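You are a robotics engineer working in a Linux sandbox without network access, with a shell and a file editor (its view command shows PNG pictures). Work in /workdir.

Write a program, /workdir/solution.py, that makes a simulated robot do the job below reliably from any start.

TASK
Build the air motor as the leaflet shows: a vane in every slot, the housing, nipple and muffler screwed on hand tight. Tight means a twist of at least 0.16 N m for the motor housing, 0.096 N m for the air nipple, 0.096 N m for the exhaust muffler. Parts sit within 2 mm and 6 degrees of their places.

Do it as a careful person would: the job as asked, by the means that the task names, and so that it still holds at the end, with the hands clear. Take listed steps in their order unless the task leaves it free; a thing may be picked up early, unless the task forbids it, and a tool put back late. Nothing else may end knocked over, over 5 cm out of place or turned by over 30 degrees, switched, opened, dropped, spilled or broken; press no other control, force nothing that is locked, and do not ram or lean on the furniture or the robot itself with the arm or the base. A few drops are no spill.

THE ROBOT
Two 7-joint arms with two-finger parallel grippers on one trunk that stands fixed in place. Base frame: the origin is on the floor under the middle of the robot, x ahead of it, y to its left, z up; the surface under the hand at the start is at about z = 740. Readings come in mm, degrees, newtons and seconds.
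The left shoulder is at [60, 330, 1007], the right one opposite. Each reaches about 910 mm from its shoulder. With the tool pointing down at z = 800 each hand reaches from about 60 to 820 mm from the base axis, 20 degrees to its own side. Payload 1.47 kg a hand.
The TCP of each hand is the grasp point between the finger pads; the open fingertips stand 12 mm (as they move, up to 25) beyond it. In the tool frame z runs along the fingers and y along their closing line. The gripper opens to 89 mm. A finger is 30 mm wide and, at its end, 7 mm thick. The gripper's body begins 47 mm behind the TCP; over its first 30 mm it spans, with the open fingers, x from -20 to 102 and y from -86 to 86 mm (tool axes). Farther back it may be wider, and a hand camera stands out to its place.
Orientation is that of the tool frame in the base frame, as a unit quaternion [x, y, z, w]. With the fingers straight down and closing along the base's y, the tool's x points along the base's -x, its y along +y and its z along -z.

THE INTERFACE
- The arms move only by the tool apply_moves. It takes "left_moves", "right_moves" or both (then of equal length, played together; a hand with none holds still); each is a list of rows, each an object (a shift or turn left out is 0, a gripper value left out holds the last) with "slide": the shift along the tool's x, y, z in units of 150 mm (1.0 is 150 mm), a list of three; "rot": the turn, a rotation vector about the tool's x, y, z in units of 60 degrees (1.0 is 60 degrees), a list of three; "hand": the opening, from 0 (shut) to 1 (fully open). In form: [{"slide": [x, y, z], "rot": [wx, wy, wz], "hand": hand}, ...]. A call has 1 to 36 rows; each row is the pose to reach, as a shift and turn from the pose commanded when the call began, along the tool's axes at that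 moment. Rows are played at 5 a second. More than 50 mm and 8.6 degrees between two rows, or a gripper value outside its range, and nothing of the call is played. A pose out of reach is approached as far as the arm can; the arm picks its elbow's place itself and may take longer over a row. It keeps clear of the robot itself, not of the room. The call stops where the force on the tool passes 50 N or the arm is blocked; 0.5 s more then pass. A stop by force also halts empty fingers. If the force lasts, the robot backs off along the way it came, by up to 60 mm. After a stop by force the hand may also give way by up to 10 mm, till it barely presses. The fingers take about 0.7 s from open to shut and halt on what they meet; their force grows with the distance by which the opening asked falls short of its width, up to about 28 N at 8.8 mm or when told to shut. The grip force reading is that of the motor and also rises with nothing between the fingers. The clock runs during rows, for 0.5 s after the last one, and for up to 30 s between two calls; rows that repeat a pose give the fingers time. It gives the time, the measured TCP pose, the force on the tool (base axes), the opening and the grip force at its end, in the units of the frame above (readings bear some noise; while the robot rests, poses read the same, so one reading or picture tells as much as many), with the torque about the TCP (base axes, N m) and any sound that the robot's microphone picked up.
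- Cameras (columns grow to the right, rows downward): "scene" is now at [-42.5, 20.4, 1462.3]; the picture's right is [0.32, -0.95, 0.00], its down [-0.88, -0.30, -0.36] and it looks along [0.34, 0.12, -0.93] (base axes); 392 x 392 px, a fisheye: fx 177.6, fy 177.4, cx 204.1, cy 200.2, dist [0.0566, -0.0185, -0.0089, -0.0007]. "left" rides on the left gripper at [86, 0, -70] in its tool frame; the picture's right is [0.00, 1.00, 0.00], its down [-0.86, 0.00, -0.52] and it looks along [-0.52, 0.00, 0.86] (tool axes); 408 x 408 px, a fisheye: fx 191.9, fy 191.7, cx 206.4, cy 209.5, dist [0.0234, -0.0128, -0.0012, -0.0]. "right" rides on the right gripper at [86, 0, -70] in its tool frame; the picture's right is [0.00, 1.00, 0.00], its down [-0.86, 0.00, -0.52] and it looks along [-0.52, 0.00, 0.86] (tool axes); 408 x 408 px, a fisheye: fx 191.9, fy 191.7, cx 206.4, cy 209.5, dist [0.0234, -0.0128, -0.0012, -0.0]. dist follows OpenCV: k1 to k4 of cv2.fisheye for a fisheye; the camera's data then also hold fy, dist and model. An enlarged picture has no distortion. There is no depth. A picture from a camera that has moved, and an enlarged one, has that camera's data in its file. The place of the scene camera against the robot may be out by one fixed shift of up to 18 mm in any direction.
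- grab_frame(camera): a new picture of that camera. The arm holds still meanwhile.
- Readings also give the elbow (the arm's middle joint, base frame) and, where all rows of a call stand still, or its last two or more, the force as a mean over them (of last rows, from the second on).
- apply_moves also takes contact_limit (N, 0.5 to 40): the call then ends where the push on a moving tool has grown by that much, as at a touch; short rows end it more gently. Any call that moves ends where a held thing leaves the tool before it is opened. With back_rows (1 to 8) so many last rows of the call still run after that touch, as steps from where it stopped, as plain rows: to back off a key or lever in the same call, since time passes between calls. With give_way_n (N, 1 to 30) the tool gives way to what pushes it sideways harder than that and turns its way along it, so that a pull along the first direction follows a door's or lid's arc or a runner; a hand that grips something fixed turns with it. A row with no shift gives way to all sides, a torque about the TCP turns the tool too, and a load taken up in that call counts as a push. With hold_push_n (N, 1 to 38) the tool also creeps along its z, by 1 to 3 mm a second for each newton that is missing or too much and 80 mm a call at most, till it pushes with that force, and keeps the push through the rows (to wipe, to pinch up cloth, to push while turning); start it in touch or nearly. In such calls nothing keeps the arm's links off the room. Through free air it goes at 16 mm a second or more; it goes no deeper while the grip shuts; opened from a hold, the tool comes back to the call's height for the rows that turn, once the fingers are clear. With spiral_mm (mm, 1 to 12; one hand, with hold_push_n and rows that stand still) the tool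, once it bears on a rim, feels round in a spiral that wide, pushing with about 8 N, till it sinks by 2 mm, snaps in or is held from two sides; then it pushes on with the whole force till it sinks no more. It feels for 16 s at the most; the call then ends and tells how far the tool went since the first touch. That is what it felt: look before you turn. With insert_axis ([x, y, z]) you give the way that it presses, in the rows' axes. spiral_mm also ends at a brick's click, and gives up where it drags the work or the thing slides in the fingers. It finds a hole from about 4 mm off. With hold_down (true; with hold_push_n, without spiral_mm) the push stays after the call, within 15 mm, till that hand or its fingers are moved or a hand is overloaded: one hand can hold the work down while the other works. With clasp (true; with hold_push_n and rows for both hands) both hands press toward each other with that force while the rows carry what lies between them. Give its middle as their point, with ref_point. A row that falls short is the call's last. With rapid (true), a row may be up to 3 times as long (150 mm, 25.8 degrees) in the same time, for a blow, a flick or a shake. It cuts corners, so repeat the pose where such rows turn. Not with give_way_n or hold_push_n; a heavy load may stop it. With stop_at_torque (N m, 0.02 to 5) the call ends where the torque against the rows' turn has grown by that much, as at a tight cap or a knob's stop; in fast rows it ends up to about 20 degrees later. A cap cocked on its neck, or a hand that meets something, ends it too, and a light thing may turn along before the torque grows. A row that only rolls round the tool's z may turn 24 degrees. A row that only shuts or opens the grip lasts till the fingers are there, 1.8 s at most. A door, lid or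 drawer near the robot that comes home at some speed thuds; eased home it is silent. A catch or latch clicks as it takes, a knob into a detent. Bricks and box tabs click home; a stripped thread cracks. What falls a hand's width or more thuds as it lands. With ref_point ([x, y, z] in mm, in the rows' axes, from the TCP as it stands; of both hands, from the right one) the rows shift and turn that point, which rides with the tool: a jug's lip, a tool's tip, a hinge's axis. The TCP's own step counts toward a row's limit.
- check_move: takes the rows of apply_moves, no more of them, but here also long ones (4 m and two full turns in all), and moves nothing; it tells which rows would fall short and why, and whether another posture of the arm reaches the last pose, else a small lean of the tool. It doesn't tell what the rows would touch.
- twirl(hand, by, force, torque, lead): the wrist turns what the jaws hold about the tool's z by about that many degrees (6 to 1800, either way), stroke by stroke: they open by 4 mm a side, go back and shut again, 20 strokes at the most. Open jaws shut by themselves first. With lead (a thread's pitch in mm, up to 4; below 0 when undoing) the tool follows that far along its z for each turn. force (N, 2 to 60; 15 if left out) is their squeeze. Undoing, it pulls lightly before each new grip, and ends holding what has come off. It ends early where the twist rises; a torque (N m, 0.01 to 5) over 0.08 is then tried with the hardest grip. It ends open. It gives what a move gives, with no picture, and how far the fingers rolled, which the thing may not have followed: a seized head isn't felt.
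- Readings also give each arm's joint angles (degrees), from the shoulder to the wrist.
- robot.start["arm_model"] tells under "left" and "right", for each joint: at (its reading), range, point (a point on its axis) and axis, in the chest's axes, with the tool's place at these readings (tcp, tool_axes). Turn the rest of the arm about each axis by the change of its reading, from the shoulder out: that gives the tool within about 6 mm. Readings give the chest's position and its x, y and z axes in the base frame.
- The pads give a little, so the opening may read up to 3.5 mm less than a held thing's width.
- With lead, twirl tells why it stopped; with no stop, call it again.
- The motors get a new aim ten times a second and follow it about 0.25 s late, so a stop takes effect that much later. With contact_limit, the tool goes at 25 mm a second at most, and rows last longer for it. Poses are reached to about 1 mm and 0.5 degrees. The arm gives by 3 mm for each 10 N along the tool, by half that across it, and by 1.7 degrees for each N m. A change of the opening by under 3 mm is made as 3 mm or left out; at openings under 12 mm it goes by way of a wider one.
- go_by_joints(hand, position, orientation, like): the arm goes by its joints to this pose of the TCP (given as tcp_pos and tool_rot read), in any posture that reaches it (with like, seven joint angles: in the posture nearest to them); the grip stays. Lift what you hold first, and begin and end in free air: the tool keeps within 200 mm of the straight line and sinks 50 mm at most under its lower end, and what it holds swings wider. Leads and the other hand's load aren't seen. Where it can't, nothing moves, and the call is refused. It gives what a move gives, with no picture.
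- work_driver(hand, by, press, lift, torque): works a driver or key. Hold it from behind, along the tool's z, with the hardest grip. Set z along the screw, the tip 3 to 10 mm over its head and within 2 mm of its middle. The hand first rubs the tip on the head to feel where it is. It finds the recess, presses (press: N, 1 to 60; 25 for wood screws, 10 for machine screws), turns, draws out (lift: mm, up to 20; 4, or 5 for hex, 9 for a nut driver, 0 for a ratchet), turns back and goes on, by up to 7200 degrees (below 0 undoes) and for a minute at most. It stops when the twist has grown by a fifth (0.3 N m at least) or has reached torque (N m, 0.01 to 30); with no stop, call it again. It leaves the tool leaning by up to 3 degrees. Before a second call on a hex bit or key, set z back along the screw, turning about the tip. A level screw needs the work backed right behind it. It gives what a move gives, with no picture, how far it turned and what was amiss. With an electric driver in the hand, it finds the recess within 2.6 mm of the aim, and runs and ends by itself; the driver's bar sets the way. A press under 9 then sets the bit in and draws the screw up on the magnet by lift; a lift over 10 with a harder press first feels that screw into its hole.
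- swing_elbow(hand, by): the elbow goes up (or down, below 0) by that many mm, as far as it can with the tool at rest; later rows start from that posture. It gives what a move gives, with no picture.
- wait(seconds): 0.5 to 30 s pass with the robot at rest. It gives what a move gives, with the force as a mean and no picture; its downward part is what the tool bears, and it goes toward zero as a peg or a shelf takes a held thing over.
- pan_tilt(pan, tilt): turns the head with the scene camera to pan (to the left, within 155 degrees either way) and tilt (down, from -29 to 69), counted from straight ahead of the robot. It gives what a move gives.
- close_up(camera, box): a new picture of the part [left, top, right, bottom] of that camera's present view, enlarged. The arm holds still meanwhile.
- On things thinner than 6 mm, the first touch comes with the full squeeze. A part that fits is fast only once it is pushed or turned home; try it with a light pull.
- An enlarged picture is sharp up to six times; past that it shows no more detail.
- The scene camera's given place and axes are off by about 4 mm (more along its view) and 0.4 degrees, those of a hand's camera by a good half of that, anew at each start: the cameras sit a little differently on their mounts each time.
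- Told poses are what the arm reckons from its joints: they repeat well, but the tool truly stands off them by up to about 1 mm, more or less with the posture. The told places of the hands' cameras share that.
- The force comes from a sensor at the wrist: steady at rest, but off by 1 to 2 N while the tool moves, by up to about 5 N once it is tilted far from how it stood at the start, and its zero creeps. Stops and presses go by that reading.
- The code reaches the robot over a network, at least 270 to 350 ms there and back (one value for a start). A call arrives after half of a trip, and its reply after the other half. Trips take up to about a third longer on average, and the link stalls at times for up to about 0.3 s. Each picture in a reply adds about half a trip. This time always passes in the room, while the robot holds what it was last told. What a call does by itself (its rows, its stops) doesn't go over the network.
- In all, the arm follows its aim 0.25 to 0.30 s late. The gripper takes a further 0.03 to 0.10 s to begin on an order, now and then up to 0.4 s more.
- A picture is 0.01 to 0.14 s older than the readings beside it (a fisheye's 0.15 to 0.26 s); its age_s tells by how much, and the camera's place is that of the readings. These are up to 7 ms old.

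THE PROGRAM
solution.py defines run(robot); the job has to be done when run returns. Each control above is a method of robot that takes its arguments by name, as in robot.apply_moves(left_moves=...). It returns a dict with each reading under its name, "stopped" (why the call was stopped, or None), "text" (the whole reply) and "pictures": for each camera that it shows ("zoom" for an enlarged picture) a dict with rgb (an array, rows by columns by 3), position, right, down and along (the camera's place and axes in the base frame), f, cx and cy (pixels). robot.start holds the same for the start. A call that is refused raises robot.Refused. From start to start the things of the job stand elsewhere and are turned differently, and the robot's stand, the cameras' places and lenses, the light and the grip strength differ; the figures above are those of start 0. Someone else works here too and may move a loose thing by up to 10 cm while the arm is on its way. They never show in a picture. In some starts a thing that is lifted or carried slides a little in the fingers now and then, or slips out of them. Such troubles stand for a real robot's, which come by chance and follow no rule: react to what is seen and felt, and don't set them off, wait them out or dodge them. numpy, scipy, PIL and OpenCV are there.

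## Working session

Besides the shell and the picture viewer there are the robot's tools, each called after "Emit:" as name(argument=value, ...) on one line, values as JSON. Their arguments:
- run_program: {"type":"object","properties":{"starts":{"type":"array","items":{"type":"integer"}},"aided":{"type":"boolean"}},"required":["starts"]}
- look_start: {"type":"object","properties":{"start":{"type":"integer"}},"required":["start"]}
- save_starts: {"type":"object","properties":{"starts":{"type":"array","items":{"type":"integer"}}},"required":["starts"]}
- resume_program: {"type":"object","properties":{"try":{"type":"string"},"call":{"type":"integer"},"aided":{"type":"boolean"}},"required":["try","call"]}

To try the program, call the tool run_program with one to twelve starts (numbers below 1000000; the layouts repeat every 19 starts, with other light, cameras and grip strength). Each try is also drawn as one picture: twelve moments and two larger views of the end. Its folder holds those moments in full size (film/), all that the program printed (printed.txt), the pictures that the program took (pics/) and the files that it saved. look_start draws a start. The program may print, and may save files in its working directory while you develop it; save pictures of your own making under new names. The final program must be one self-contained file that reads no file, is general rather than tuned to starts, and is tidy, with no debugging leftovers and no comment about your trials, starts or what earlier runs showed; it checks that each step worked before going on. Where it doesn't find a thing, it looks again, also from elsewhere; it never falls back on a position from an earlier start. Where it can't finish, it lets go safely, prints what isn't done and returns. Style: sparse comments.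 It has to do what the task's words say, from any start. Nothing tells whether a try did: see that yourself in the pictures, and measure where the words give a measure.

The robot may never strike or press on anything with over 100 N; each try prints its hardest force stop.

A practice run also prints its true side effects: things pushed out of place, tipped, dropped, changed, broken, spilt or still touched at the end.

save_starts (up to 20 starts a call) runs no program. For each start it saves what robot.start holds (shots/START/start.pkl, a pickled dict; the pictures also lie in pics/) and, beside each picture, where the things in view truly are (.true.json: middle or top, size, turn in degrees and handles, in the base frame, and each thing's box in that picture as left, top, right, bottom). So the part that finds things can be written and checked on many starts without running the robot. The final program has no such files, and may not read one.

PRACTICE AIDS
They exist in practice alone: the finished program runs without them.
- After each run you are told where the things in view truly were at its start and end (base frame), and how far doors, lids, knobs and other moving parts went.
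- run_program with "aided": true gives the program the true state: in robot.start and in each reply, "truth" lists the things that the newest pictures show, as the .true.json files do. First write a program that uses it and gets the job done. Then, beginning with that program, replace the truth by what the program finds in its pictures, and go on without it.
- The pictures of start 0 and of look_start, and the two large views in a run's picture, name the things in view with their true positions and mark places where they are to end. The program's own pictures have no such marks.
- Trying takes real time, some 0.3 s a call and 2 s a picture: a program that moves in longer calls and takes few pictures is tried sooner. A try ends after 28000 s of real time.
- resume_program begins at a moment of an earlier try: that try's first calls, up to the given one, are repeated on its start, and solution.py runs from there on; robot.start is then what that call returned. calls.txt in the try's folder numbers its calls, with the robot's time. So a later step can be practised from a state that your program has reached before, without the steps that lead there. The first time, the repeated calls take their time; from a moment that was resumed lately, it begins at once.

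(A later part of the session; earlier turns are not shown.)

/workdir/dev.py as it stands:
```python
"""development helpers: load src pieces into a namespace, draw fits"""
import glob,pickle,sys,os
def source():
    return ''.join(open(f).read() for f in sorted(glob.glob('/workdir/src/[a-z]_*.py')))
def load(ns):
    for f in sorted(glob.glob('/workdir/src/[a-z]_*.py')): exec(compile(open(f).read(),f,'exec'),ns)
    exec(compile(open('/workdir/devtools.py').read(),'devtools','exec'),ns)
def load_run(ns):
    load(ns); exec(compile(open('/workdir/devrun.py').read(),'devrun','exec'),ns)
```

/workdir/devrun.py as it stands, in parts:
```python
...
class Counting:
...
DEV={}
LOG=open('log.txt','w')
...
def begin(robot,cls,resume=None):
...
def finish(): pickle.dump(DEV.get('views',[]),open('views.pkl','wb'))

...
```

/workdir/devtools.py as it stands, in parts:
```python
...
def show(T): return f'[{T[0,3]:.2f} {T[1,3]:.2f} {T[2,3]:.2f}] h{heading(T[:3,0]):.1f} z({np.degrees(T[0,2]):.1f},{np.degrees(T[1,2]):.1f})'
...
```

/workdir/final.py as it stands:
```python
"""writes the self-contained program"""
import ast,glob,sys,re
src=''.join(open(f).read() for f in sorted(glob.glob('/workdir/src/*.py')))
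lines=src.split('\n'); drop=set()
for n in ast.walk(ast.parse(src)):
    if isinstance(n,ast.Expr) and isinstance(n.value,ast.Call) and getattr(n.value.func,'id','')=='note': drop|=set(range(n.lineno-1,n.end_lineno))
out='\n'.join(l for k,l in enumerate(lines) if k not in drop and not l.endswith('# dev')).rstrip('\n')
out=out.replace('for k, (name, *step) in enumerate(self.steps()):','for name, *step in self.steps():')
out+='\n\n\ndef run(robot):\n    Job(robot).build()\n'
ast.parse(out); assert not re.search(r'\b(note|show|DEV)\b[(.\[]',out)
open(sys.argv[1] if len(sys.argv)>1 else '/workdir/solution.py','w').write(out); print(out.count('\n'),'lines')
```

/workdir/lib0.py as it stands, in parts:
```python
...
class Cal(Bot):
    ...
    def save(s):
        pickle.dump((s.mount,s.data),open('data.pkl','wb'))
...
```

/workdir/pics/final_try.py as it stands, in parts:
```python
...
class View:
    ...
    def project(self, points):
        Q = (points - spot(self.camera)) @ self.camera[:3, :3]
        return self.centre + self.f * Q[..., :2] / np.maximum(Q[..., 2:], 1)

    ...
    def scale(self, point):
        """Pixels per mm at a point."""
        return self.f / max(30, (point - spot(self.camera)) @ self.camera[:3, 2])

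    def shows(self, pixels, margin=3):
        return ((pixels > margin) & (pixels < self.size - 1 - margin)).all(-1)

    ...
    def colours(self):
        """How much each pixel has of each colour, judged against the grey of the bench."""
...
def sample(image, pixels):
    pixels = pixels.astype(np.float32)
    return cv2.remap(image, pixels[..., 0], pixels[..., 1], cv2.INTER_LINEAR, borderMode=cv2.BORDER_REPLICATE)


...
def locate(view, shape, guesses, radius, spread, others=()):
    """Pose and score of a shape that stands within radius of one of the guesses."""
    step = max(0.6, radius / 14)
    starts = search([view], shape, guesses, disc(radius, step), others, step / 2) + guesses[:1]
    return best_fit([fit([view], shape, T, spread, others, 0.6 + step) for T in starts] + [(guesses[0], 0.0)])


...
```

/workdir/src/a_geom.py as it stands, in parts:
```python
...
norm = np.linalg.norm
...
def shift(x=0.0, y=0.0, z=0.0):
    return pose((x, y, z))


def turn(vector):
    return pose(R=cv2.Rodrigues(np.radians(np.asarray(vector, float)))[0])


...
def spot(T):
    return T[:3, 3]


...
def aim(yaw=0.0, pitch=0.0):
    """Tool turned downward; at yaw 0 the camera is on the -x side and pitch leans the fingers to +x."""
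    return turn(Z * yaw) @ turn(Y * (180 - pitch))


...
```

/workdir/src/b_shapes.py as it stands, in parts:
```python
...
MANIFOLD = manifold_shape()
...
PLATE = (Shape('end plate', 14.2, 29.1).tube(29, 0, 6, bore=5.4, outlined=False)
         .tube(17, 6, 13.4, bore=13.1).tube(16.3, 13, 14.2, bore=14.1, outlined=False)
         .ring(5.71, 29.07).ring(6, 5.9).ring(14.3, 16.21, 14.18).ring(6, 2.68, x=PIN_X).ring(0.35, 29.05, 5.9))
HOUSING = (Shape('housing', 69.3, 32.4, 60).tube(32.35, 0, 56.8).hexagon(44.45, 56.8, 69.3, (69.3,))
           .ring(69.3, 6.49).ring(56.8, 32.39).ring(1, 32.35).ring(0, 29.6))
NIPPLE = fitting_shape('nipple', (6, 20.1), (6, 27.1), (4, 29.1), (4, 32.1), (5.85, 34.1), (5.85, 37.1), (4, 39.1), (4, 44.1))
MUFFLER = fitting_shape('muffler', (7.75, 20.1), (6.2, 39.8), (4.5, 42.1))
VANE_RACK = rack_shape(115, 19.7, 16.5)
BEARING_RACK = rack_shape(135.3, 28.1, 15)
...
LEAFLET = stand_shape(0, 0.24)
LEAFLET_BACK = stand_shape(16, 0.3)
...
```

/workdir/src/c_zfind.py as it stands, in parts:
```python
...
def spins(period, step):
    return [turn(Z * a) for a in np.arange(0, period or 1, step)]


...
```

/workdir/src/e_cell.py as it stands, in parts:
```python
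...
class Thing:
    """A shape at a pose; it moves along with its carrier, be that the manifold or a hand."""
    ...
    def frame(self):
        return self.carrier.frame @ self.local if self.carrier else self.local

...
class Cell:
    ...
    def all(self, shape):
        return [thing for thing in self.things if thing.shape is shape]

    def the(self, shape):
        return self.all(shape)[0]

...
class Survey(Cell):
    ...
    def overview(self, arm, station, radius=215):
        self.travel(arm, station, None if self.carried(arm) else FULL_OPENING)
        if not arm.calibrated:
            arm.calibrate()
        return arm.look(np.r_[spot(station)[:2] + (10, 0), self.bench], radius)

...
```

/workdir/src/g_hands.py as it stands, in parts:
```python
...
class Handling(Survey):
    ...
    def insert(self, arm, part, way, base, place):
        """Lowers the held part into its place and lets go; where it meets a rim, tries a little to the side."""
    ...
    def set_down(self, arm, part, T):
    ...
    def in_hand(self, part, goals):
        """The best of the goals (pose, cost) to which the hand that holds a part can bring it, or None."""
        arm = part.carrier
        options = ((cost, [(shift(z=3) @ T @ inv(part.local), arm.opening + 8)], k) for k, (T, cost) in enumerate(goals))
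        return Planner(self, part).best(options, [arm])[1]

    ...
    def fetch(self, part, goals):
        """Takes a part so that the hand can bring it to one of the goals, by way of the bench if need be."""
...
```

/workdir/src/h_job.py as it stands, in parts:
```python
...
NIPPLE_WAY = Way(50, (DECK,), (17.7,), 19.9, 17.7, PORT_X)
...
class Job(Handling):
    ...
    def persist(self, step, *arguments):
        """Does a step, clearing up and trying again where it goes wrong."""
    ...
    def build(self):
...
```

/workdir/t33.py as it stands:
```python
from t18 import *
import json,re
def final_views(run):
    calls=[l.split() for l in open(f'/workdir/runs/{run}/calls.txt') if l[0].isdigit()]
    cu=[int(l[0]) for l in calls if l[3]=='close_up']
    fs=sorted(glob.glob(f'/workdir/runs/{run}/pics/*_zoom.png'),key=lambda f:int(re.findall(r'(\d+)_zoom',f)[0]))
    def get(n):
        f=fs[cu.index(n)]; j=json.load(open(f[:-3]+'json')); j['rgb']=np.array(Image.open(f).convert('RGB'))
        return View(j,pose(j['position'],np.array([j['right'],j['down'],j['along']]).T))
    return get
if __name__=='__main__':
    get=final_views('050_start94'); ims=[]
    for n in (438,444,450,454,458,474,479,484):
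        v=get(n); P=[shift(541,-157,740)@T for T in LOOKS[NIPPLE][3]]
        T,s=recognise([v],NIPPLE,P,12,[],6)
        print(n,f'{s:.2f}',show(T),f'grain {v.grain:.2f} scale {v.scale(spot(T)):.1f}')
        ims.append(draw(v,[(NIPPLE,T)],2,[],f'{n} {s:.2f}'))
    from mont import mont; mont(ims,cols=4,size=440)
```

```bash
cd /workdir && cat > solution.py <<'E'
import sys; sys.path.insert(0,'/workdir')
import dev; dev.load_run(globals())
def run(robot):
    if robot.start['t']>5: return resumed(robot)
    c=begin(robot,Job,None); DEV['cap']=420
    try:
        c.persist(c.survey); m=c.the(MANIFOLD); part=c.the(PLATE)
        goals=[(shift(*spot(m.frame)[:2]+(-75,10),740)@S,0) for S in spins(360,30)]
        c.fetch(part,goals); c.set_down(part.carrier,part,goals[c.in_hand(part,goals)][0])
        DEV['done']=1; c.build()
    except Exception: traceback.print_exc(file=LOG); print('END')
    finish()
def resumed(robot):
    st=pickle.load(open('/workdir/shots/8/start.pkl','rb')); now=robot.start
    import json
    R=Counting(robot,519); R.start=dict(now); R.start.setdefault('arm_model',st['arm_model'])
    R.start['pictures']={s:dict(json.load(open(f'/workdir/runs/052_start103/pics/000_{s}.json')),rgb=np.zeros((408,408,3))) for s in('left','right')}
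    DEV.update(robot=R,start={}); c=DEV['cell']=Job(R); DEV['cap']=1900
    c.centre=np.array([520,30,740.]); m=Thing(MANIFOLD,shift(520,30,740)@turn(Z*90))
    c.things=[m,Thing(LEAFLET,shift(616,270,740)@turn(Z*5.5)),Thing(LEAFLET_BACK,shift(622,-210,740)),Thing(VANE_RACK,shift(410,275,740)),Thing(BEARING_RACK,shift(530,-225.5,740)),
      Thing(HOUSING,m.frame@shift(z=22.6),m),Thing(NIPPLE,shift(622,166,748)@turn(Z*12)@turn(X*90)),Thing(MUFFLER,shift(414,-228,748.2)@turn(Z*-55)@turn(X*96)@shift(z=-21))]
    c.the(NIPPLE).lost=True
    try:
        for arm in c.arms: c.overview(arm,shift(480,30+200*arm.sign,985)@aim(90*arm.sign))
        for shape,way in ((NIPPLE,NIPPLE_WAY),): c.persist(c.mount,c.the(shape),way)
        print('mounted')
    except Exception: traceback.print_exc(file=LOG); print('END')
    finish()
E
python3 -c "
import json;print(json.load(open('/workdir/runs/052_start103/pics/000_left.json')).keys())"
```

```text
dict_keys(['position', 'right', 'down', 'along', 'f', 'cx', 'cy', 'fy', 'dist', 'model', 'age_s'])
```

Emit:
resume_program(try="052_start103", call=519)

```text
start 103: the program ran to its end; ended at 1559 s after 126 calls; force stops 0; side effects: none; picture: runs/053_start103/film.png
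truly, at the start (base frame, mm): motor bearing middle [530.0, -183.0, 768.0], turned -90.0 degrees; motor bearing middle [530.0, -239.0, 768.0], turned -90.0 degrees; cylinder liner middle [400.0, 82.0, 758.0], turned 161.0 degrees; slotted rotor middle [463.0, -401.0, 780.0], turned -23.0 degrees; rotor vane middle [410.0, 365.0, 762.0], turned 0.0 degrees; rotor vane middle [410.0, 329.0, 762.0], turned 0.0 degrees; rotor vane middle [410.0, 293.0, 762.0], turned 0.0 degrees; rotor vane middle [410.0, 257.0, 762.0], turned 0.0 degrees; rotor vane middle [410.0, 221.0, 762.0], turned 0.0 degrees; rotor vane middle [410.0, 185.0, 762.0], turned 0.0 degrees; end plate middle [524.0, 392.0, 747.0], turned -101.0 degrees; motor housing middle [357.0, -31.0, 774.0], turned -127.0 degrees; air nipple middle [358.0, -123.0, 748.0], turned -52.0 degrees; exhaust muffler middle [414.0, -228.0, 748.0], turned -55.0 degrees; motor manifold middle [520.0, 30.0, 777.0], turned -90.0 degrees; fuse leaflet middle [726.0, -190.0, 873.0], turned 90.0 degrees
truly, at the end (base frame, mm): motor bearing middle [520.0, 30.0, 770.0], turned -91.0 degrees; motor bearing middle [520.0, 30.0, 820.0], turned 45.0 degrees; cylinder liner middle [519.0, 30.0, 792.0], turned -92.0 degrees; slotted rotor middle [520.0, 30.0, 806.0], turned -46.0 degrees; rotor vane middle [509.0, 19.0, 792.0], turned -136.0 degrees; rotor vane middle [530.0, 40.0, 792.0], turned 44.0 degrees; rotor vane middle [523.0, 15.0, 792.0], turned -76.0 degrees; rotor vane middle [534.0, 26.0, 792.0], turned -15.0 degrees; end plate middle [520.0, 30.0, 817.0], turned -91.0 degrees; motor housing middle [520.0, 30.0, 797.0], turned 63.0 degrees; air nipple middle [520.0, 96.0, 779.0], turned 91.0 degrees; exhaust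 muffler middle [414.0, -228.0, 748.0], turned -55.0 degrees; motor manifold middle [520.0, 30.0, 777.0], turned -90.0 degrees; motor leaflet middle [723.0, 291.0, 873.0], turned -85.0 degrees; fuse leaflet middle [726.0, -190.0, 873.0], turned 90.0 degrees
mounted
```

Emit:
run_program(starts=[4])

```text
start 4: the program ran to its end; ended at 84 s after 43 calls; force stops 0; side effects: motor plate is still touched; picture: runs/054_start4/film.png
truly, at the start (base frame, mm): motor bearing middle [580.0, -83.0, 768.0], turned -90.0 degrees; motor bearing middle [580.0, -139.0, 768.0], turned -90.0 degrees; cylinder liner middle [557.0, 321.0, 758.0], turned -62.0 degrees; slotted rotor middle [474.0, 108.0, 780.0], turned 149.0 degrees; rotor vane middle [460.0, 465.0, 762.0], turned 0.0 degrees; rotor vane middle [460.0, 429.0, 762.0], turned 0.0 degrees; rotor vane middle [460.0, 393.0, 762.0], turned 0.0 degrees; rotor vane middle [460.0, 357.0, 762.0], turned 0.0 degrees; rotor vane middle [460.0, 321.0, 762.0], turned 0.0 degrees; rotor vane middle [460.0, 285.0, 762.0], turned 0.0 degrees; end plate middle [382.0, 450.0, 747.0], turned -101.0 degrees; motor housing middle [469.0, -142.0, 774.0], turned 86.0 degrees; air nipple middle [397.0, -305.0, 748.0], turned 28.0 degrees; exhaust muffler middle [427.0, 1.0, 748.0], turned -96.0 degrees; motor manifold middle [570.0, 130.0, 777.0], turned -90.0 degrees; fuse leaflet middle [776.0, -90.0, 873.0], turned 90.0 degrees
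truly, at the end (base frame, mm): motor bearing middle [580.0, -83.0, 768.0], turned -90.0 degrees; motor bearing middle [580.0, -139.0, 768.0], turned -90.0 degrees; cylinder liner middle [557.0, 321.0, 758.0], turned -62.0 degrees; slotted rotor middle [468.0, 99.0, 778.0], turned 142.0 degrees; end plate middle [493.0, 138.0, 747.0], turned -84.0 degrees; motor housing middle [469.0, -142.0, 774.0], turned 86.0 degrees; air nipple middle [397.0, -305.0, 748.0], turned 28.0 degrees; exhaust muffler middle [427.0, 1.0, 748.0], turned -96.0 degrees; motor manifold middle [570.0, 130.0, 777.0], turned -90.0 degrees; motor leaflet middle [758.0, 386.0, 873.0], turned -98.0 degrees; fuse leaflet middle [776.0, -90.0, 873.0], turned 90.0 degrees
END
```

```bash
cd /workdir && grep -E "drag|TROUBLE|plan|STOP|SEAT" runs/053_start103/log.txt | cut -c1-170; sed -i 's/+(-75,10)/+(-74,-40)/; s/DEV\[.cap.\]=420/DEV["cap"]=260/' solution.py
```

```text
[558 1284s] drag [-35.   0.   0.] [-0.1  1.1 -0.5]
[578 1353s] plan nipple left [604.09 137.08 767.80] h-170.6 z(14.6,2.3) [401.69 23.23 767.80] h-30.0 z(-12.8,7.5)
[586 1383s] STOP stopped in row 4 (left hand): the held thing left the tool; the commanded pose is now the measured one
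[586 1385s] TROUBLE the left arm stopped on its way: stopped in row 4 (left hand): the held thing left the tool; the commanded pose is now the measured one
[609 1460s] plan nipple right [597.41 136.07 765.69] h-172.0 z(0.2,-1.6) [389.74 29.55 765.69] h-30.0 z(0.8,1.4)
[624 1512s] plan nipple left [398.32 44.40 768.75] h-120.0 z(-22.4,-38.8) [510.35 113.11 796.94] h119.6 z(17.0,-30.0)
[645 1557s] SEAT nipple 17.64 17.7
```

Emit:
run_program(starts=[13])

```text
start 13: the program ran to its end; ended at 260 s after 135 calls; force stops 0; side effects: motor liner is still touched; picture: runs/055_start13/film.png
truly, at the start (base frame, mm): motor bearing middle [630.0, -183.0, 768.0], turned -90.0 degrees; motor bearing middle [630.0, -239.0, 768.0], turned -90.0 degrees; cylinder liner middle [627.0, 205.0, 758.0], turned -91.0 degrees; slotted rotor middle [485.0, -112.0, 780.0], turned 2.0 degrees; rotor vane middle [510.0, 365.0, 762.0], turned 0.0 degrees; rotor vane middle [510.0, 329.0, 762.0], turned 0.0 degrees; rotor vane middle [510.0, 293.0, 762.0], turned 0.0 degrees; rotor vane middle [510.0, 257.0, 762.0], turned 0.0 degrees; rotor vane middle [510.0, 221.0, 762.0], turned 0.0 degrees; rotor vane middle [510.0, 185.0, 762.0], turned 0.0 degrees; end plate middle [615.0, 395.0, 747.0], turned 74.0 degrees; motor housing middle [493.0, 73.0, 774.0], turned -140.0 degrees; air nipple middle [537.0, -193.0, 748.0], turned -162.0 degrees; exhaust muffler middle [653.0, -420.0, 748.0], turned 143.0 degrees; motor manifold middle [620.0, 30.0, 777.0], turned -90.0 degrees
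truly, at the end (base frame, mm): motor bearing middle [600.0, 30.0, 770.0], turned 90.0 degrees; motor bearing middle [630.0, -239.0, 768.0], turned -90.0 degrees; cylinder liner middle [600.0, 30.0, 840.0], turned -90.0 degrees; slotted rotor middle [485.0, -112.0, 780.0], turned 2.0 degrees; end plate middle [431.0, -30.0, 747.0], turned -22.0 degrees; motor housing middle [493.0, 73.0, 774.0], turned -140.0 degrees; air nipple middle [537.0, -193.0, 748.0], turned -162.0 degrees; exhaust muffler middle [653.0, -420.0, 748.0], turned 143.0 degrees; motor manifold middle [600.0, 29.0, 777.0], turned -90.0 degrees; fuse leaflet middle [826.0, -190.0, 873.0], turned 90.0 degrees; motor leaflet middle [827.0, 276.0, 873.0], turned -100.0 degrees
END
```

```bash
cd /workdir && ps aux --sort=-%cpu | head -4 | cut -c1-150; python3 final.py && cp solution.py old/final_056.py && rm -rf old/src_l && cp -r src old/src_l
```

```text
USER       PID %CPU %MEM    VSZ   RSS TTY      STAT START   TIME COMMAND
root         1  0.4  0.3  68460 15496 ?        S<Ll Dec24   4:51 /process_api --firecracker-init --addr 0.0.0.0:2024 --max-ws-buffer-size 32768 --bloc
root     14192  0.1  0.0      0     0 ?        I    15:51   0:02 [kdamond.0]
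1952 lines
```

Emit:
run_program(starts=[111,112,113,114,115,116,117,118,119,120])

```text
start 111: the program ran to its end; ended at 1250 s after 664 calls; force stops 0; side effects: none; picture: runs/056_start111/film.png
truly, at the start (base frame, mm): motor bearing middle [530.0, -133.0, 768.0], turned -90.0 degrees; motor bearing middle [530.0, -189.0, 768.0], turned -90.0 degrees; cylinder liner middle [318.0, 320.0, 758.0], turned 69.0 degrees; slotted rotor middle [428.0, -270.0, 780.0], turned -34.0 degrees; rotor vane middle [410.0, 415.0, 762.0], turned 0.0 degrees; rotor vane middle [410.0, 379.0, 762.0], turned 0.0 degrees; rotor vane middle [410.0, 343.0, 762.0], turned 0.0 degrees; rotor vane middle [410.0, 307.0, 762.0], turned 0.0 degrees; rotor vane middle [410.0, 271.0, 762.0], turned 0.0 degrees; rotor vane middle [410.0, 235.0, 762.0], turned 0.0 degrees; end plate middle [362.0, 153.0, 747.0], turned 45.0 degrees; motor housing middle [436.0, -166.0, 774.0], turned 79.0 degrees; air nipple middle [586.0, -268.0, 748.0], turned -33.0 degrees; exhaust muffler middle [549.0, -347.0, 748.0], turned 83.0 degrees; motor manifold middle [520.0, 80.0, 777.0], turned -90.0 degrees; fuse leaflet middle [726.0, -140.0, 873.0], turned 90.0 degrees
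truly, at the end (base frame, mm): motor bearing middle [520.0, 80.0, 770.0], turned 116.0 degrees; motor bearing middle [520.0, 80.0, 820.0], turned -60.0 degrees; cylinder liner middle [520.0, 80.0, 792.0], turned -91.0 degrees; slotted rotor middle [520.0, 80.0, 806.0], turned -135.0 degrees; rotor vane middle [506.0, 76.0, 792.0], turned -166.0 degrees; rotor vane middle [516.0, 66.0, 792.0], turned -106.0 degrees; rotor vane middle [534.0, 83.0, 792.0], turned 14.0 degrees; rotor vane middle [530.0, 69.0, 792.0], turned -46.0 degrees; end plate middle [520.0, 80.0, 817.0], turned -91.0 degrees; motor housing middle [520.0, 80.0, 797.0], turned -114.0 degrees; air nipple middle [520.0, 146.0, 775.0], turned 13.0 degrees; exhaust muffler middle [520.0, 14.0, 774.0], turned 120.0 degrees; filter lid middle [395.0, 750.0, 754.0], turned -90.0 degrees; oil dipstick middle [535.0, 732.0, 785.0], turned -90.0 degrees; motor leaflet middle [707.0, 371.0, 873.0], turned -81.0 degrees; acorn nut middle [465.0, 785.0, 750.0], turned -90.0 degrees
The air motor is built.

start 112: the program ran to its end; ended at 1184 s after 630 calls; force stops 0; side effects: none; picture: runs/056_start112/film.png
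truly, at the start (base frame, mm): motor bearing middle [630.0, -233.0, 768.0], turned -90.0 degrees; motor bearing middle [630.0, -289.0, 768.0], turned -90.0 degrees; cylinder liner middle [402.0, 129.0, 758.0], turned -47.0 degrees; slotted rotor middle [448.0, -9.0, 780.0], turned 164.0 degrees; rotor vane middle [510.0, 315.0, 762.0], turned 0.0 degrees; rotor vane middle [510.0, 279.0, 762.0], turned 0.0 degrees; rotor vane middle [510.0, 243.0, 762.0], turned 0.0 degrees; rotor vane middle [510.0, 207.0, 762.0], turned 0.0 degrees; rotor vane middle [510.0, 171.0, 762.0], turned 0.0 degrees; rotor vane middle [510.0, 135.0, 762.0], turned 0.0 degrees; end plate middle [651.0, 323.0, 747.0], turned 25.0 degrees; motor housing middle [515.0, -136.0, 774.0], turned -158.0 degrees; air nipple middle [503.0, -281.0, 748.0], turned -169.0 degrees; exhaust muffler middle [417.0, -299.0, 748.0], turned 52.0 degrees; fuse leaflet middle [826.0, -240.0, 873.0], turned 90.0 degrees; motor manifold middle [620.0, -20.0, 777.0], turned -90.0 degrees
truly, at the end (base frame, mm): motor bearing middle [619.0, -21.0, 770.0], turned -92.0 degrees; motor bearing middle [619.0, -21.0, 820.0], turned -32.0 degrees; cylinder liner middle [619.0, -21.0, 792.0], turned -92.0 degrees; slotted rotor middle [619.0, -21.0, 806.0], turned -14.0 degrees; rotor vane middle [605.0, -25.0, 792.0], turned -165.0 degrees; end plate middle [619.0, -21.0, 817.0], turned -90.0 degrees; motor housing middle [619.0, -21.0, 797.0], turned -161.0 degrees; air nipple middle [619.0, 45.0, 775.0], turned 60.0 degrees; exhaust muffler middle [619.0, -87.0, 774.0], turned 145.0 degrees; filter lid middle [495.0, 650.0, 754.0], turned -90.0 degrees; filter element middle [495.0, 730.0, 751.0], turned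 -90.0 degrees; oil dipstick middle [635.0, 632.0, 785.0], turned -90.0 degrees; acorn nut middle [565.0, 685.0, 750.0], turned -90.0 degrees
The air motor is built.

start 113: the program ran to its end; ended at 1958 s after 1005 calls; force stops 0; side effects: none; picture: runs/056_start113/film.png
truly, at the start (base frame, mm): motor bearing middle [680.0, -133.0, 768.0], turned -90.0 degrees; motor bearing middle [680.0, -189.0, 768.0], turned -90.0 degrees; cylinder liner middle [651.0, 326.0, 758.0], turned -3.0 degrees; slotted rotor middle [622.0, -285.0, 780.0], turned 60.0 degrees; rotor vane middle [560.0, 415.0, 762.0], turned 0.0 degrees; rotor vane middle [560.0, 379.0, 762.0], turned 0.0 degrees; rotor vane middle [560.0, 343.0, 762.0], turned 0.0 degrees; rotor vane middle [560.0, 307.0, 762.0], turned 0.0 degrees; rotor vane middle [560.0, 271.0, 762.0], turned 0.0 degrees; rotor vane middle [560.0, 235.0, 762.0], turned 0.0 degrees; end plate middle [574.0, 106.0, 747.0], turned -48.0 degrees; motor housing middle [555.0, -79.0, 774.0], turned -21.0 degrees; air nipple middle [541.0, -157.0, 748.0], turned 110.0 degrees; exhaust muffler middle [692.0, -335.0, 748.0], turned 153.0 degrees; motor manifold middle [670.0, 80.0, 777.0], turned -90.0 degrees
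truly, at the end (base frame, mm): motor bearing middle [669.0, 80.0, 770.0], turned 98.0 degrees; motor bearing middle [669.0, 80.0, 820.0], turned 31.0 degrees; cylinder liner middle [669.0, 80.0, 792.0], turned -91.0 degrees; slotted rotor middle [669.0, 80.0, 806.0], turned 74.0 degrees; rotor vane middle [659.0, 70.0, 792.0], turned -136.0 degrees; rotor vane middle [680.0, 90.0, 792.0], turned 44.0 degrees; end plate middle [669.0, 80.0, 817.0], turned -91.0 degrees; motor housing middle [669.0, 80.0, 797.0], turned -14.0 degrees; air nipple middle [670.0, 146.0, 775.0], turned 29.0 degrees; exhaust muffler middle [668.0, 14.0, 774.0], turned 123.0 degrees
The air motor is built.

start 114: the program ran to its end; ended at 1300 s after 703 calls; force stops 0; side effects: none; picture: runs/056_start114/film.png
truly, at the start (base frame, mm): motor bearing middle [680.0, -233.0, 768.0], turned -90.0 degrees; motor bearing middle [680.0, -289.0, 768.0], turned -90.0 degrees; cylinder liner middle [516.0, 429.0, 758.0], turned -164.0 degrees; slotted rotor middle [559.0, -49.0, 780.0], turned -48.0 degrees; rotor vane middle [560.0, 315.0, 762.0], turned 0.0 degrees; rotor vane middle [560.0, 279.0, 762.0], turned 0.0 degrees; rotor vane middle [560.0, 243.0, 762.0], turned 0.0 degrees; rotor vane middle [560.0, 207.0, 762.0], turned 0.0 degrees; rotor vane middle [560.0, 171.0, 762.0], turned 0.0 degrees; rotor vane middle [560.0, 135.0, 762.0], turned 0.0 degrees; end plate middle [765.0, 365.0, 747.0], turned 85.0 degrees; motor housing middle [468.0, -106.0, 774.0], turned 153.0 degrees; air nipple middle [545.0, -195.0, 748.0], turned 137.0 degrees; exhaust muffler middle [571.0, -130.0, 748.0], turned -61.0 degrees; motor manifold middle [670.0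, -20.0, 777.0], turned -90.0 degrees
truly, at the end (base frame, mm): motor bearing middle [669.0, -20.0, 770.0], turned -93.0 degrees; motor bearing middle [669.0, -20.0, 820.0], turned -60.0 degrees; cylinder liner middle [669.0, -20.0, 792.0], turned -89.0 degrees; slotted rotor middle [669.0, -20.0, 806.0], turned -134.0 degrees; end plate middle [669.0, -20.0, 817.0], turned -89.0 degrees; motor housing middle [669.0, -20.0, 797.0], turned -8.0 degrees; air nipple middle [668.0, 46.0, 775.0], turned 77.0 degrees; exhaust muffler middle [670.0, -86.0, 774.0], turned 151.0 degrees; filter lid middle [545.0, 650.0, 754.0], turned -90.0 degrees; filter element middle [545.0, 730.0, 751.0], turned -90.0 degrees
The air motor is built.

start 115: the program ran to its end; ended at 1399 s after 718 calls; force stops 0; side effects: none; picture: runs/056_start115/film.png
truly, at the start (base frame, mm): motor bearing middle [530.0, -283.0, 768.0], turned -90.0 degrees; motor bearing middle [530.0, -339.0, 768.0], turned -90.0 degrees; cylinder liner middle [427.0, -8.0, 758.0], turned 149.0 degrees; slotted rotor middle [333.0, -131.0, 780.0], turned 38.0 degrees; rotor vane middle [410.0, 265.0, 762.0], turned 0.0 degrees; rotor vane middle [410.0, 229.0, 762.0], turned 0.0 degrees; rotor vane middle [410.0, 193.0, 762.0], turned 0.0 degrees; rotor vane middle [410.0, 157.0, 762.0], turned 0.0 degrees; rotor vane middle [410.0, 121.0, 762.0], turned 0.0 degrees; rotor vane middle [410.0, 85.0, 762.0], turned 0.0 degrees; end plate middle [531.0, 238.0, 747.0], turned 132.0 degrees; motor housing middle [389.0, -261.0, 774.0], turned -3.0 degrees; air nipple middle [436.0, -85.0, 748.0], turned 57.0 degrees; exhaust muffler middle [484.0, -347.0, 748.0], turned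 143.0 degrees; motor manifold middle [520.0, -70.0, 777.0], turned -90.0 degrees; motor leaflet middle [699.0, 182.0, 873.0], turned -87.0 degrees
truly, at the end (base frame, mm): motor bearing middle [519.0, -70.0, 770.0], turned -91.0 degrees; motor bearing middle [519.0, -70.0, 820.0], turned -33.0 degrees; cylinder liner middle [519.0, -70.0, 792.0], turned -91.0 degrees; slotted rotor middle [519.0, -70.0, 806.0], turned -106.0 degrees; end plate middle [519.0, -70.0, 817.0], turned -91.0 degrees; motor housing middle [519.0, -70.0, 797.0], turned 8.0 degrees; air nipple middle [520.0, -4.0, 775.0], turned 22.0 degrees; exhaust muffler middle [518.0, -136.0, 774.0], turned 49.0 degrees; filter lid middle [395.0, 600.0, 754.0], turned -90.0 degrees; oil dipstick middle [535.0, 582.0, 785.0], turned -90.0 degrees; filter element middle [395.0, 680.0, 751.0], turned -90.0 degrees; acorn nut middle [465.0, 635.0, 750.0], turned -90.0 degrees; acorn nut middle [465.0, 685.0, 750.0], turned -90.0 degrees
The air motor is built.

start 116: the program ran to its end; ended at 1224 s after 668 calls; force stops 0; side effects: none; picture: runs/056_start116/film.png
truly, at the start (base frame, mm): motor bearing middle [630.0, -233.0, 768.0], turned -90.0 degrees; motor bearing middle [630.0, -289.0, 768.0], turned -90.0 degrees; cylinder liner middle [431.0, 308.0, 758.0], turned 63.0 degrees; slotted rotor middle [442.0, 25.0, 780.0], turned 180.0 degrees; rotor vane middle [510.0, 315.0, 762.0], turned 0.0 degrees; rotor vane middle [510.0, 279.0, 762.0], turned 0.0 degrees; rotor vane middle [510.0, 243.0, 762.0], turned 0.0 degrees; rotor vane middle [510.0, 207.0, 762.0], turned 0.0 degrees; rotor vane middle [510.0, 171.0, 762.0], turned 0.0 degrees; rotor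 vane middle [510.0, 135.0, 762.0], turned 0.0 degrees; end plate middle [619.0, 297.0, 747.0], turned 34.0 degrees; motor housing middle [473.0, -138.0, 774.0], turned 133.0 degrees; air nipple middle [582.0, -253.0, 748.0], turned -35.0 degrees; exhaust muffler middle [486.0, -225.0, 748.0], turned -12.0 degrees; motor manifold middle [620.0, -20.0, 777.0], turned -90.0 degrees
truly, at the end (base frame, mm): motor bearing middle [620.0, -20.0, 770.0], turned -90.0 degrees; motor bearing middle [620.0, -21.0, 820.0], turned -76.0 degrees; cylinder liner middle [619.0, -20.0, 792.0], turned -90.0 degrees; slotted rotor middle [620.0, -20.0, 806.0], turned -75.0 degrees; end plate middle [620.0, -20.0, 817.0], turned -89.0 degrees; motor housing middle [620.0, -20.0, 797.0], turned -80.0 degrees; air nipple middle [619.0, 46.0, 775.0], turned 61.0 degrees; exhaust muffler middle [620.0, -86.0, 774.0], turned 150.0 degrees; filter lid middle [495.0, 650.0, 754.0], turned -90.0 degrees; filter element middle [495.0, 730.0, 751.0], turned -90.0 degrees; oil dipstick middle [635.0, 632.0, 785.0], turned -90.0 degrees; acorn nut middle [565.0, 685.0, 750.0], turned -90.0 degrees
The air motor is built.

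start 117: the program ran to its end; ended at 1334 s after 694 calls; force stops 0; side effects: none; picture: runs/056_start117/film.png
truly, at the start (base frame, mm): motor bearing middle [730.0, -283.0, 768.0], turned -90.0 degrees; motor bearing middle [730.0, -339.0, 768.0], turned -90.0 degrees; cylinder liner middle [626.0, -14.0, 758.0], turned -176.0 degrees; slotted rotor middle [536.0, -60.0, 780.0], turned -59.0 degrees; rotor vane middle [610.0, 265.0, 762.0], turned 0.0 degrees; rotor vane middle [610.0, 229.0, 762.0], turned 0.0 degrees; rotor vane middle [610.0, 193.0, 762.0], turned 0.0 degrees; rotor vane middle [610.0, 157.0, 762.0], turned 0.0 degrees; rotor vane middle [610.0, 121.0, 762.0], turned 0.0 degrees; rotor vane middle [610.0, 85.0, 762.0], turned 0.0 degrees; end plate middle [758.0, 258.0, 747.0], turned 46.0 degrees; motor housing middle [528.0, -198.0, 774.0], turned -121.0 degrees; air nipple middle [755.0, -181.0, 750.0], turned -97.0 degrees; exhaust muffler middle [631.0, -191.0, 748.0], turned 71.0 degrees; motor manifold middle [720.0, -70.0, 777.0], turned -90.0 degrees; fuse leaflet middle [926.0, -290.0, 873.0], turned 90.0 degrees
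truly, at the end (base frame, mm): motor bearing middle [699.0, -84.0, 770.0], turned -89.0 degrees; motor bearing middle [699.0, -84.0, 820.0], turned 166.0 degrees; cylinder liner middle [699.0, -83.0, 792.0], turned -91.0 degrees; slotted rotor middle [699.0, -84.0, 806.0], turned 16.0 degrees; end plate middle [699.0, -84.0, 817.0], turned -90.0 degrees; motor housing middle [699.0, -83.0, 797.0], turned -130.0 degrees; exhaust muffler middle [700.0, -149.0, 774.0], turned 151.0 degrees; filter lid middle [595.0, 600.0, 754.0], turned -90.0 degrees; filter element middle [595.0, 680.0, 751.0], turned -90.0 degrees
The air motor is built.

start 118: the program ran to its end; ended at 1273 s after 672 calls; force stops 0; side effects: none; picture: runs/056_start118/film.png
truly, at the start (base frame, mm): motor bearing middle [580.0, -83.0, 768.0], turned -90.0 degrees; motor bearing middle [580.0, -139.0, 768.0], turned -90.0 degrees; cylinder liner middle [557.0, 321.0, 758.0], turned -62.0 degrees; slotted rotor middle [474.0, 108.0, 780.0], turned 149.0 degrees; rotor vane middle [460.0, 465.0, 762.0], turned 0.0 degrees; rotor vane middle [460.0, 429.0, 762.0], turned 0.0 degrees; rotor vane middle [460.0, 393.0, 762.0], turned 0.0 degrees; rotor vane middle [460.0, 357.0, 762.0], turned 0.0 degrees; rotor vane middle [460.0, 321.0, 762.0], turned 0.0 degrees; rotor vane middle [460.0, 285.0, 762.0], turned 0.0 degrees; end plate middle [382.0, 450.0, 747.0], turned -101.0 degrees; motor housing middle [469.0, -142.0, 774.0], turned 86.0 degrees; air nipple middle [397.0, -305.0, 748.0], turned 28.0 degrees; exhaust muffler middle [427.0, 1.0, 748.0], turned -96.0 degrees; motor manifold middle [570.0, 130.0, 777.0], turned -90.0 degrees; motor leaflet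 middle [758.0, 386.0, 873.0], turned -98.0 degrees
truly, at the end (base frame, mm): motor bearing middle [538.0, 132.0, 770.0], turned 93.0 degrees; motor bearing middle [538.0, 132.0, 820.0], turned 30.0 degrees; cylinder liner middle [538.0, 132.0, 792.0], turned -91.0 degrees; slotted rotor middle [538.0, 132.0, 806.0], turned 44.0 degrees; end plate middle [538.0, 132.0, 817.0], turned -91.0 degrees; motor housing middle [538.0, 132.0, 797.0], turned 93.0 degrees; air nipple middle [539.0, 198.0, 775.0], turned -145.0 degrees; exhaust muffler middle [536.0, 66.0, 774.0], turned 120.0 degrees
The air motor is built.

start 119: the program ran to its end; ended at 1203 s after 643 calls; force stops 0; side effects: none; picture: runs/056_start119/film.png
truly, at the start (base frame, mm): motor bearing middle [580.0, -83.0, 768.0], turned -90.0 degrees; motor bearing middle [580.0, -139.0, 768.0], turned -90.0 degrees; cylinder liner middle [575.0, 322.0, 758.0], turned 114.0 degrees; slotted rotor middle [456.0, 78.0, 780.0], turned -16.0 degrees; rotor vane middle [460.0, 465.0, 762.0], turned 0.0 degrees; rotor vane middle [460.0, 429.0, 762.0], turned 0.0 degrees; rotor vane middle [460.0, 393.0, 762.0], turned 0.0 degrees; rotor vane middle [460.0, 357.0, 762.0], turned 0.0 degrees; rotor vane middle [460.0, 321.0, 762.0], turned 0.0 degrees; rotor vane middle [460.0, 285.0, 762.0], turned 0.0 degrees; end plate middle [461.0, 195.0, 747.0], turned -152.0 degrees; motor housing middle [424.0, -8.0, 774.0], turned -172.0 degrees; air nipple middle [410.0, -141.0, 748.0], turned 177.0 degrees; exhaust muffler middle [488.0, -83.0, 748.0], turned 1.0 degrees; motor manifold middle [570.0, 130.0, 777.0], turned -90.0 degrees; motor leaflet middle [745.0, 356.0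, 873.0], turned -84.0 degrees
truly, at the end (base frame, mm): motor bearing middle [570.0, 130.0, 770.0], turned 90.0 degrees; motor bearing middle [570.0, 130.0, 820.0], turned -165.0 degrees; cylinder liner middle [570.0, 130.0, 792.0], turned -90.0 degrees; slotted rotor middle [570.0, 130.0, 806.0], turned 165.0 degrees; rotor vane middle [556.0, 126.0, 792.0], turned -165.0 degrees; rotor vane middle [566.0, 116.0, 792.0], turned -105.0 degrees; end plate middle [570.0, 130.0, 817.0], turned -91.0 degrees; motor housing middle [570.0, 130.0, 797.0], turned -157.0 degrees; air nipple middle [570.0, 196.0, 775.0], turned 31.0 degrees; exhaust muffler middle [570.0, 64.0, 774.0], turned 166.0 degrees; filter lid middle [445.0, 800.0, 754.0], turned -90.0 degrees
The air motor is built.

start 120: the program ran to its end; ended at 1499 s after 787 calls; force stops 0; side effects: none; picture: runs/056_start120/film.png
truly, at the start (base frame, mm): motor bearing middle [580.0, -183.0, 768.0], turned -90.0 degrees; motor bearing middle [580.0, -239.0, 768.0], turned -90.0 degrees; cylinder liner middle [376.0, 255.0, 758.0], turned 8.0 degrees; slotted rotor middle [493.0, -354.0, 780.0], turned 168.0 degrees; rotor vane middle [460.0, 365.0, 762.0], turned 0.0 degrees; rotor vane middle [460.0, 329.0, 762.0], turned 0.0 degrees; rotor vane middle [460.0, 293.0, 762.0], turned 0.0 degrees; rotor vane middle [460.0, 257.0, 762.0], turned 0.0 degrees; rotor vane middle [460.0, 221.0, 762.0], turned 0.0 degrees; rotor vane middle [460.0, 185.0, 762.0], turned 0.0 degrees; end plate middle [608.0, 179.0, 747.0], turned 160.0 degrees; motor housing middle [443.0, 43.0, 774.0], turned 91.0 degrees; air nipple middle [485.0, -38.0, 748.0], turned -92.0 degrees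; exhaust muffler middle [490.0, -262.0, 748.0], turned -165.0 degrees; motor manifold middle [570.0, 30.0, 777.0], turned -90.0 degrees; motor leaflet middle [815.0, 274.0, 873.0], turned -106.0 degrees
truly, at the end (base frame, mm): motor bearing middle [550.0, 33.0, 770.0], turned 89.0 degrees; motor bearing middle [550.0, 33.0, 820.0], turned 119.0 degrees; cylinder liner middle [550.0, 34.0, 792.0], turned -88.0 degrees; slotted rotor middle [550.0, 33.0, 806.0], turned -162.0 degrees; rotor vane middle [561.0, 45.0, 792.0], turned 48.0 degrees; rotor vane middle [540.0, 22.0, 792.0], turned -133.0 degrees; rotor vane middle [555.0, 19.0, 792.0], turned -72.0 degrees; rotor vane middle [546.0, 47.0, 792.0], turned 108.0 degrees; end plate middle [550.0, 34.0, 817.0], turned -88.0 degrees; motor housing middle [550.0, 34.0, 797.0], turned 82.0 degrees; air nipple middle [549.0, 100.0, 775.0], turned 33.0 degrees; exhaust muffler middle [551.0, -32.0, 774.0], turned 166.0 degrees; filter lid middle [445.0, 700.0, 754.0], turned -90.0 degrees; oil dipstick middle [585.0, 682.0, 785.0], turned -90.0 degrees; acorn nut middle [515.0, 735.0, 750.0], turned -90.0 degrees; filter element middle [445.0, 780.0, 751.0], turned -90.0 degrees
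The air motor is built.
```

```bash
cd /workdir && cat > t42.py <<'E'
from t33 import *
import sys
from PIL import ImageDraw
M={111:(520,80),112:(619,-21),113:(669,80),114:(669,-20),115:(519,-70),116:(620,-20),117:(699,-84),118:(538,132),119:(570,130),120:(550,33)}
S=270; W=Image.new('RGB',(5*S,4*S))
for i,(s,(x,y)) in enumerate(M.items()):
    run=f'056_start{s}'; get=final_views(run)
    calls=[int(l.split()[0]) for l in open(f'runs/{run}/calls.txt') if l[0].isdigit() and 'close_up' in l]
    top=np.array([x,y,809.7]); ring=top+np.array([T[:3,0]*14.2 for T in spins(360,2)]); best=None
    for n in calls[len(calls)//3:]:
        v=get(n); p=v.project(ring)
        if v.shows(p,10).all() and v.scale(top)>3:
            u=sample(v.colours['umber'],p[None])[0]>0.5
            if u.mean()<0.35 and (u&~np.roll(u,1)).sum()>=5: best=n,v
    if best:
        n,v=best; c=v.project(top); r=34*v.scale(top)
        im=Image.fromarray(v.rgb).crop((*(c-r),*(c+r))).resize((S,S),Image.LANCZOS); ImageDraw.Draw(im).text((3,3),f'{s} call {n}',fill=(255,255,0)); W.paste(im,(i%5*S,i//5*S))
    im=Image.fromarray(get(calls[-2]).rgb).resize((S,S),Image.LANCZOS); ImageDraw.Draw(im).text((3,3),f'{s} end',fill=(255,255,0)); W.paste(im,(i%5*S,(2+i//5)*S))
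W.save('pics/v.png')
E
python3 t42.py
```

```text
(no output)
```

View /workdir/pics/v.png

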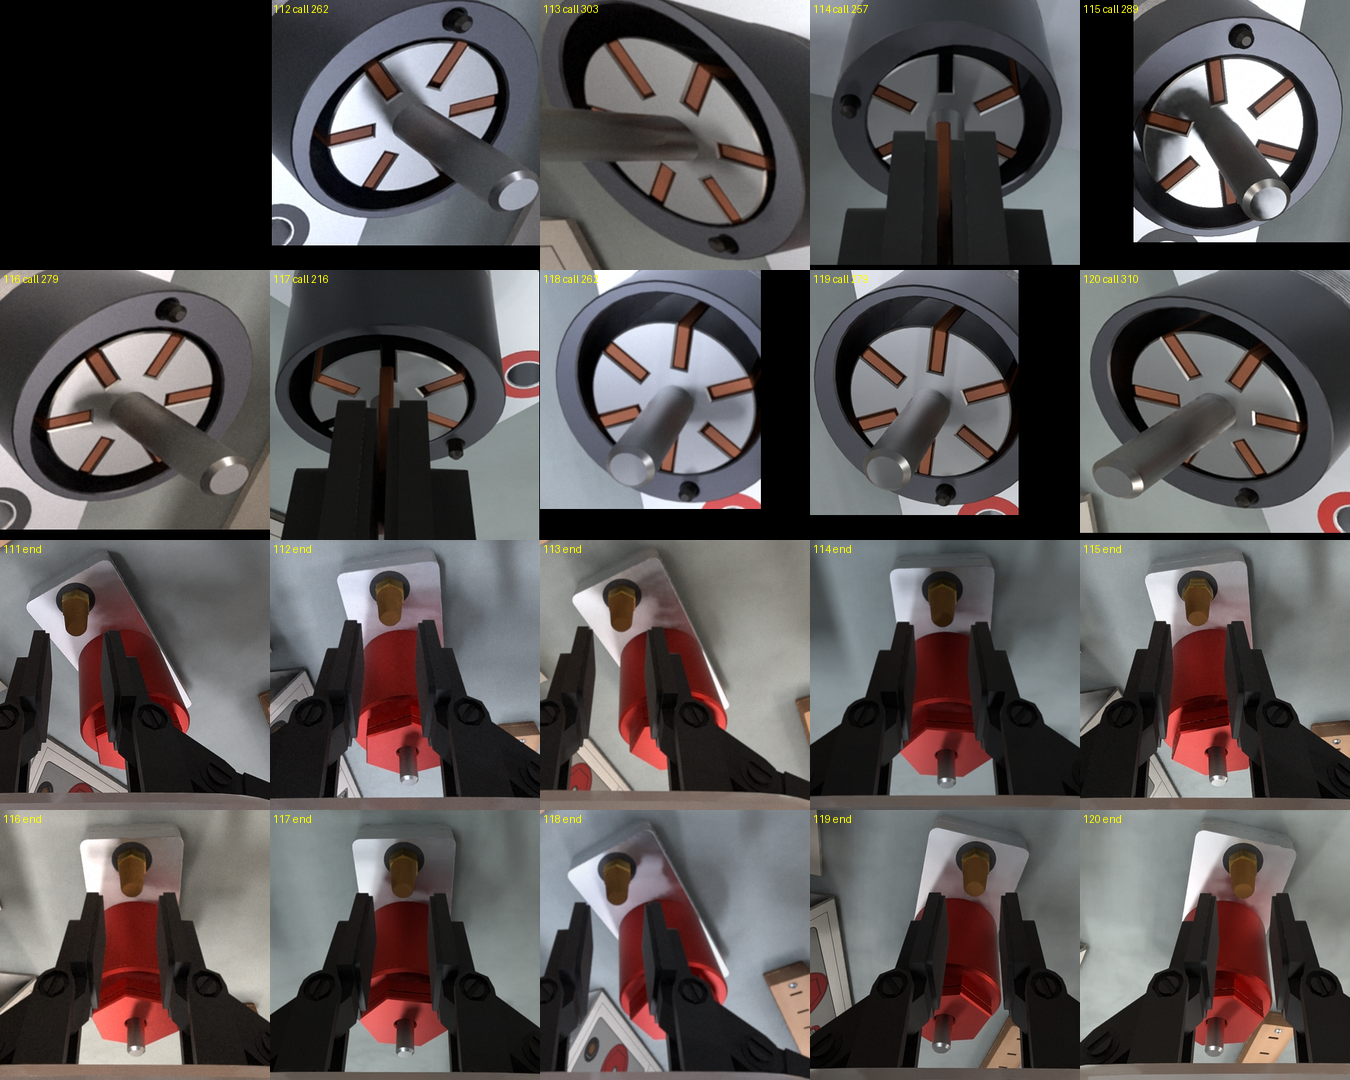

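```bash
cd /workdir && cat > t43.py <<'E'
from t33 import *
from PIL import ImageDraw
M={111:(520,80),112:(619,-21),113:(669,80),114:(669,-20),117:(699,-84)}
S=230; W=Image.new('RGB',(6*S,5*S))
for i,(s,(x,y)) in enumerate(M.items()):
    run=f'056_start{s}'; get=final_views(run)
    calls=[int(l.split()[0]) for l in open(f'runs/{run}/calls.txt') if l[0].isdigit() and 'close_up' in l]
    top=np.array([x,y,809.7]); ring=top+np.array([T[:3,0]*14.2 for T in spins(360,2)]); L=[]
    for n in calls[len(calls)//3:]:
        v=get(n); p=v.project(ring)
        if v.shows(p,1).mean()>0.7 and v.scale(top)>1.5:
            u=sample(v.colours['umber'],p[None])[0]>0.5; b=sample(v.colours['red'],p[None])[0].mean()
            rgb=sample(v.image,p[None])[0]; grey=(np.ptp(np.log(rgb+6),axis=1)<0.3)&(rgb.mean(1)>70)
            if 0.02<u.mean()<0.35 and grey.mean()>0.4: L.append((n,v))
    for j,(n,v) in enumerate(L[-5:]):
        c=v.project(top); r=34*v.scale(top)
        im=Image.fromarray(v.rgb).crop((*(c-r),*(c+r))).resize((S,S),Image.LANCZOS); ImageDraw.Draw(im).text((3,3),f'{s} call {n}',fill=(255,255,0)); W.paste(im,(j*S,i*S))
    nip=np.array([x,y+66,775.]); 
    for n in calls[::-1]:
        v=get(n)
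        if norm(v.project(nip)-v.size/2)<25 and v.scale(nip)>3.5: break
    im=Image.fromarray(v.rgb).resize((S,S),Image.LANCZOS); ImageDraw.Draw(im).text((3,3),f'{s} nipple {n}',fill=(255,255,0)); W.paste(im,(5*S,i*S))
    if s==117:
        T,sc=locate(v,NIPPLE,[shift(x,y+66,753.8+z)@S_ for z in(0,2,4) for S_ in spins(60,7.5)],2,(1,1,2,1,1,5)); print(n,sc,show(T))
W.save('pics/v.png')
E
python3 t43.py; head -3 runs/056_start113/calls.txt; cat runs/056_start113/printed.txt
```

```text
9 0.0 [699.00 -18.00 753.80] h0.0 z(0.0,0.0)
1 0.9 s apply_moves
2 4.0 s apply_moves
3 6.3 s go_by_joints
The air motor is built.
```

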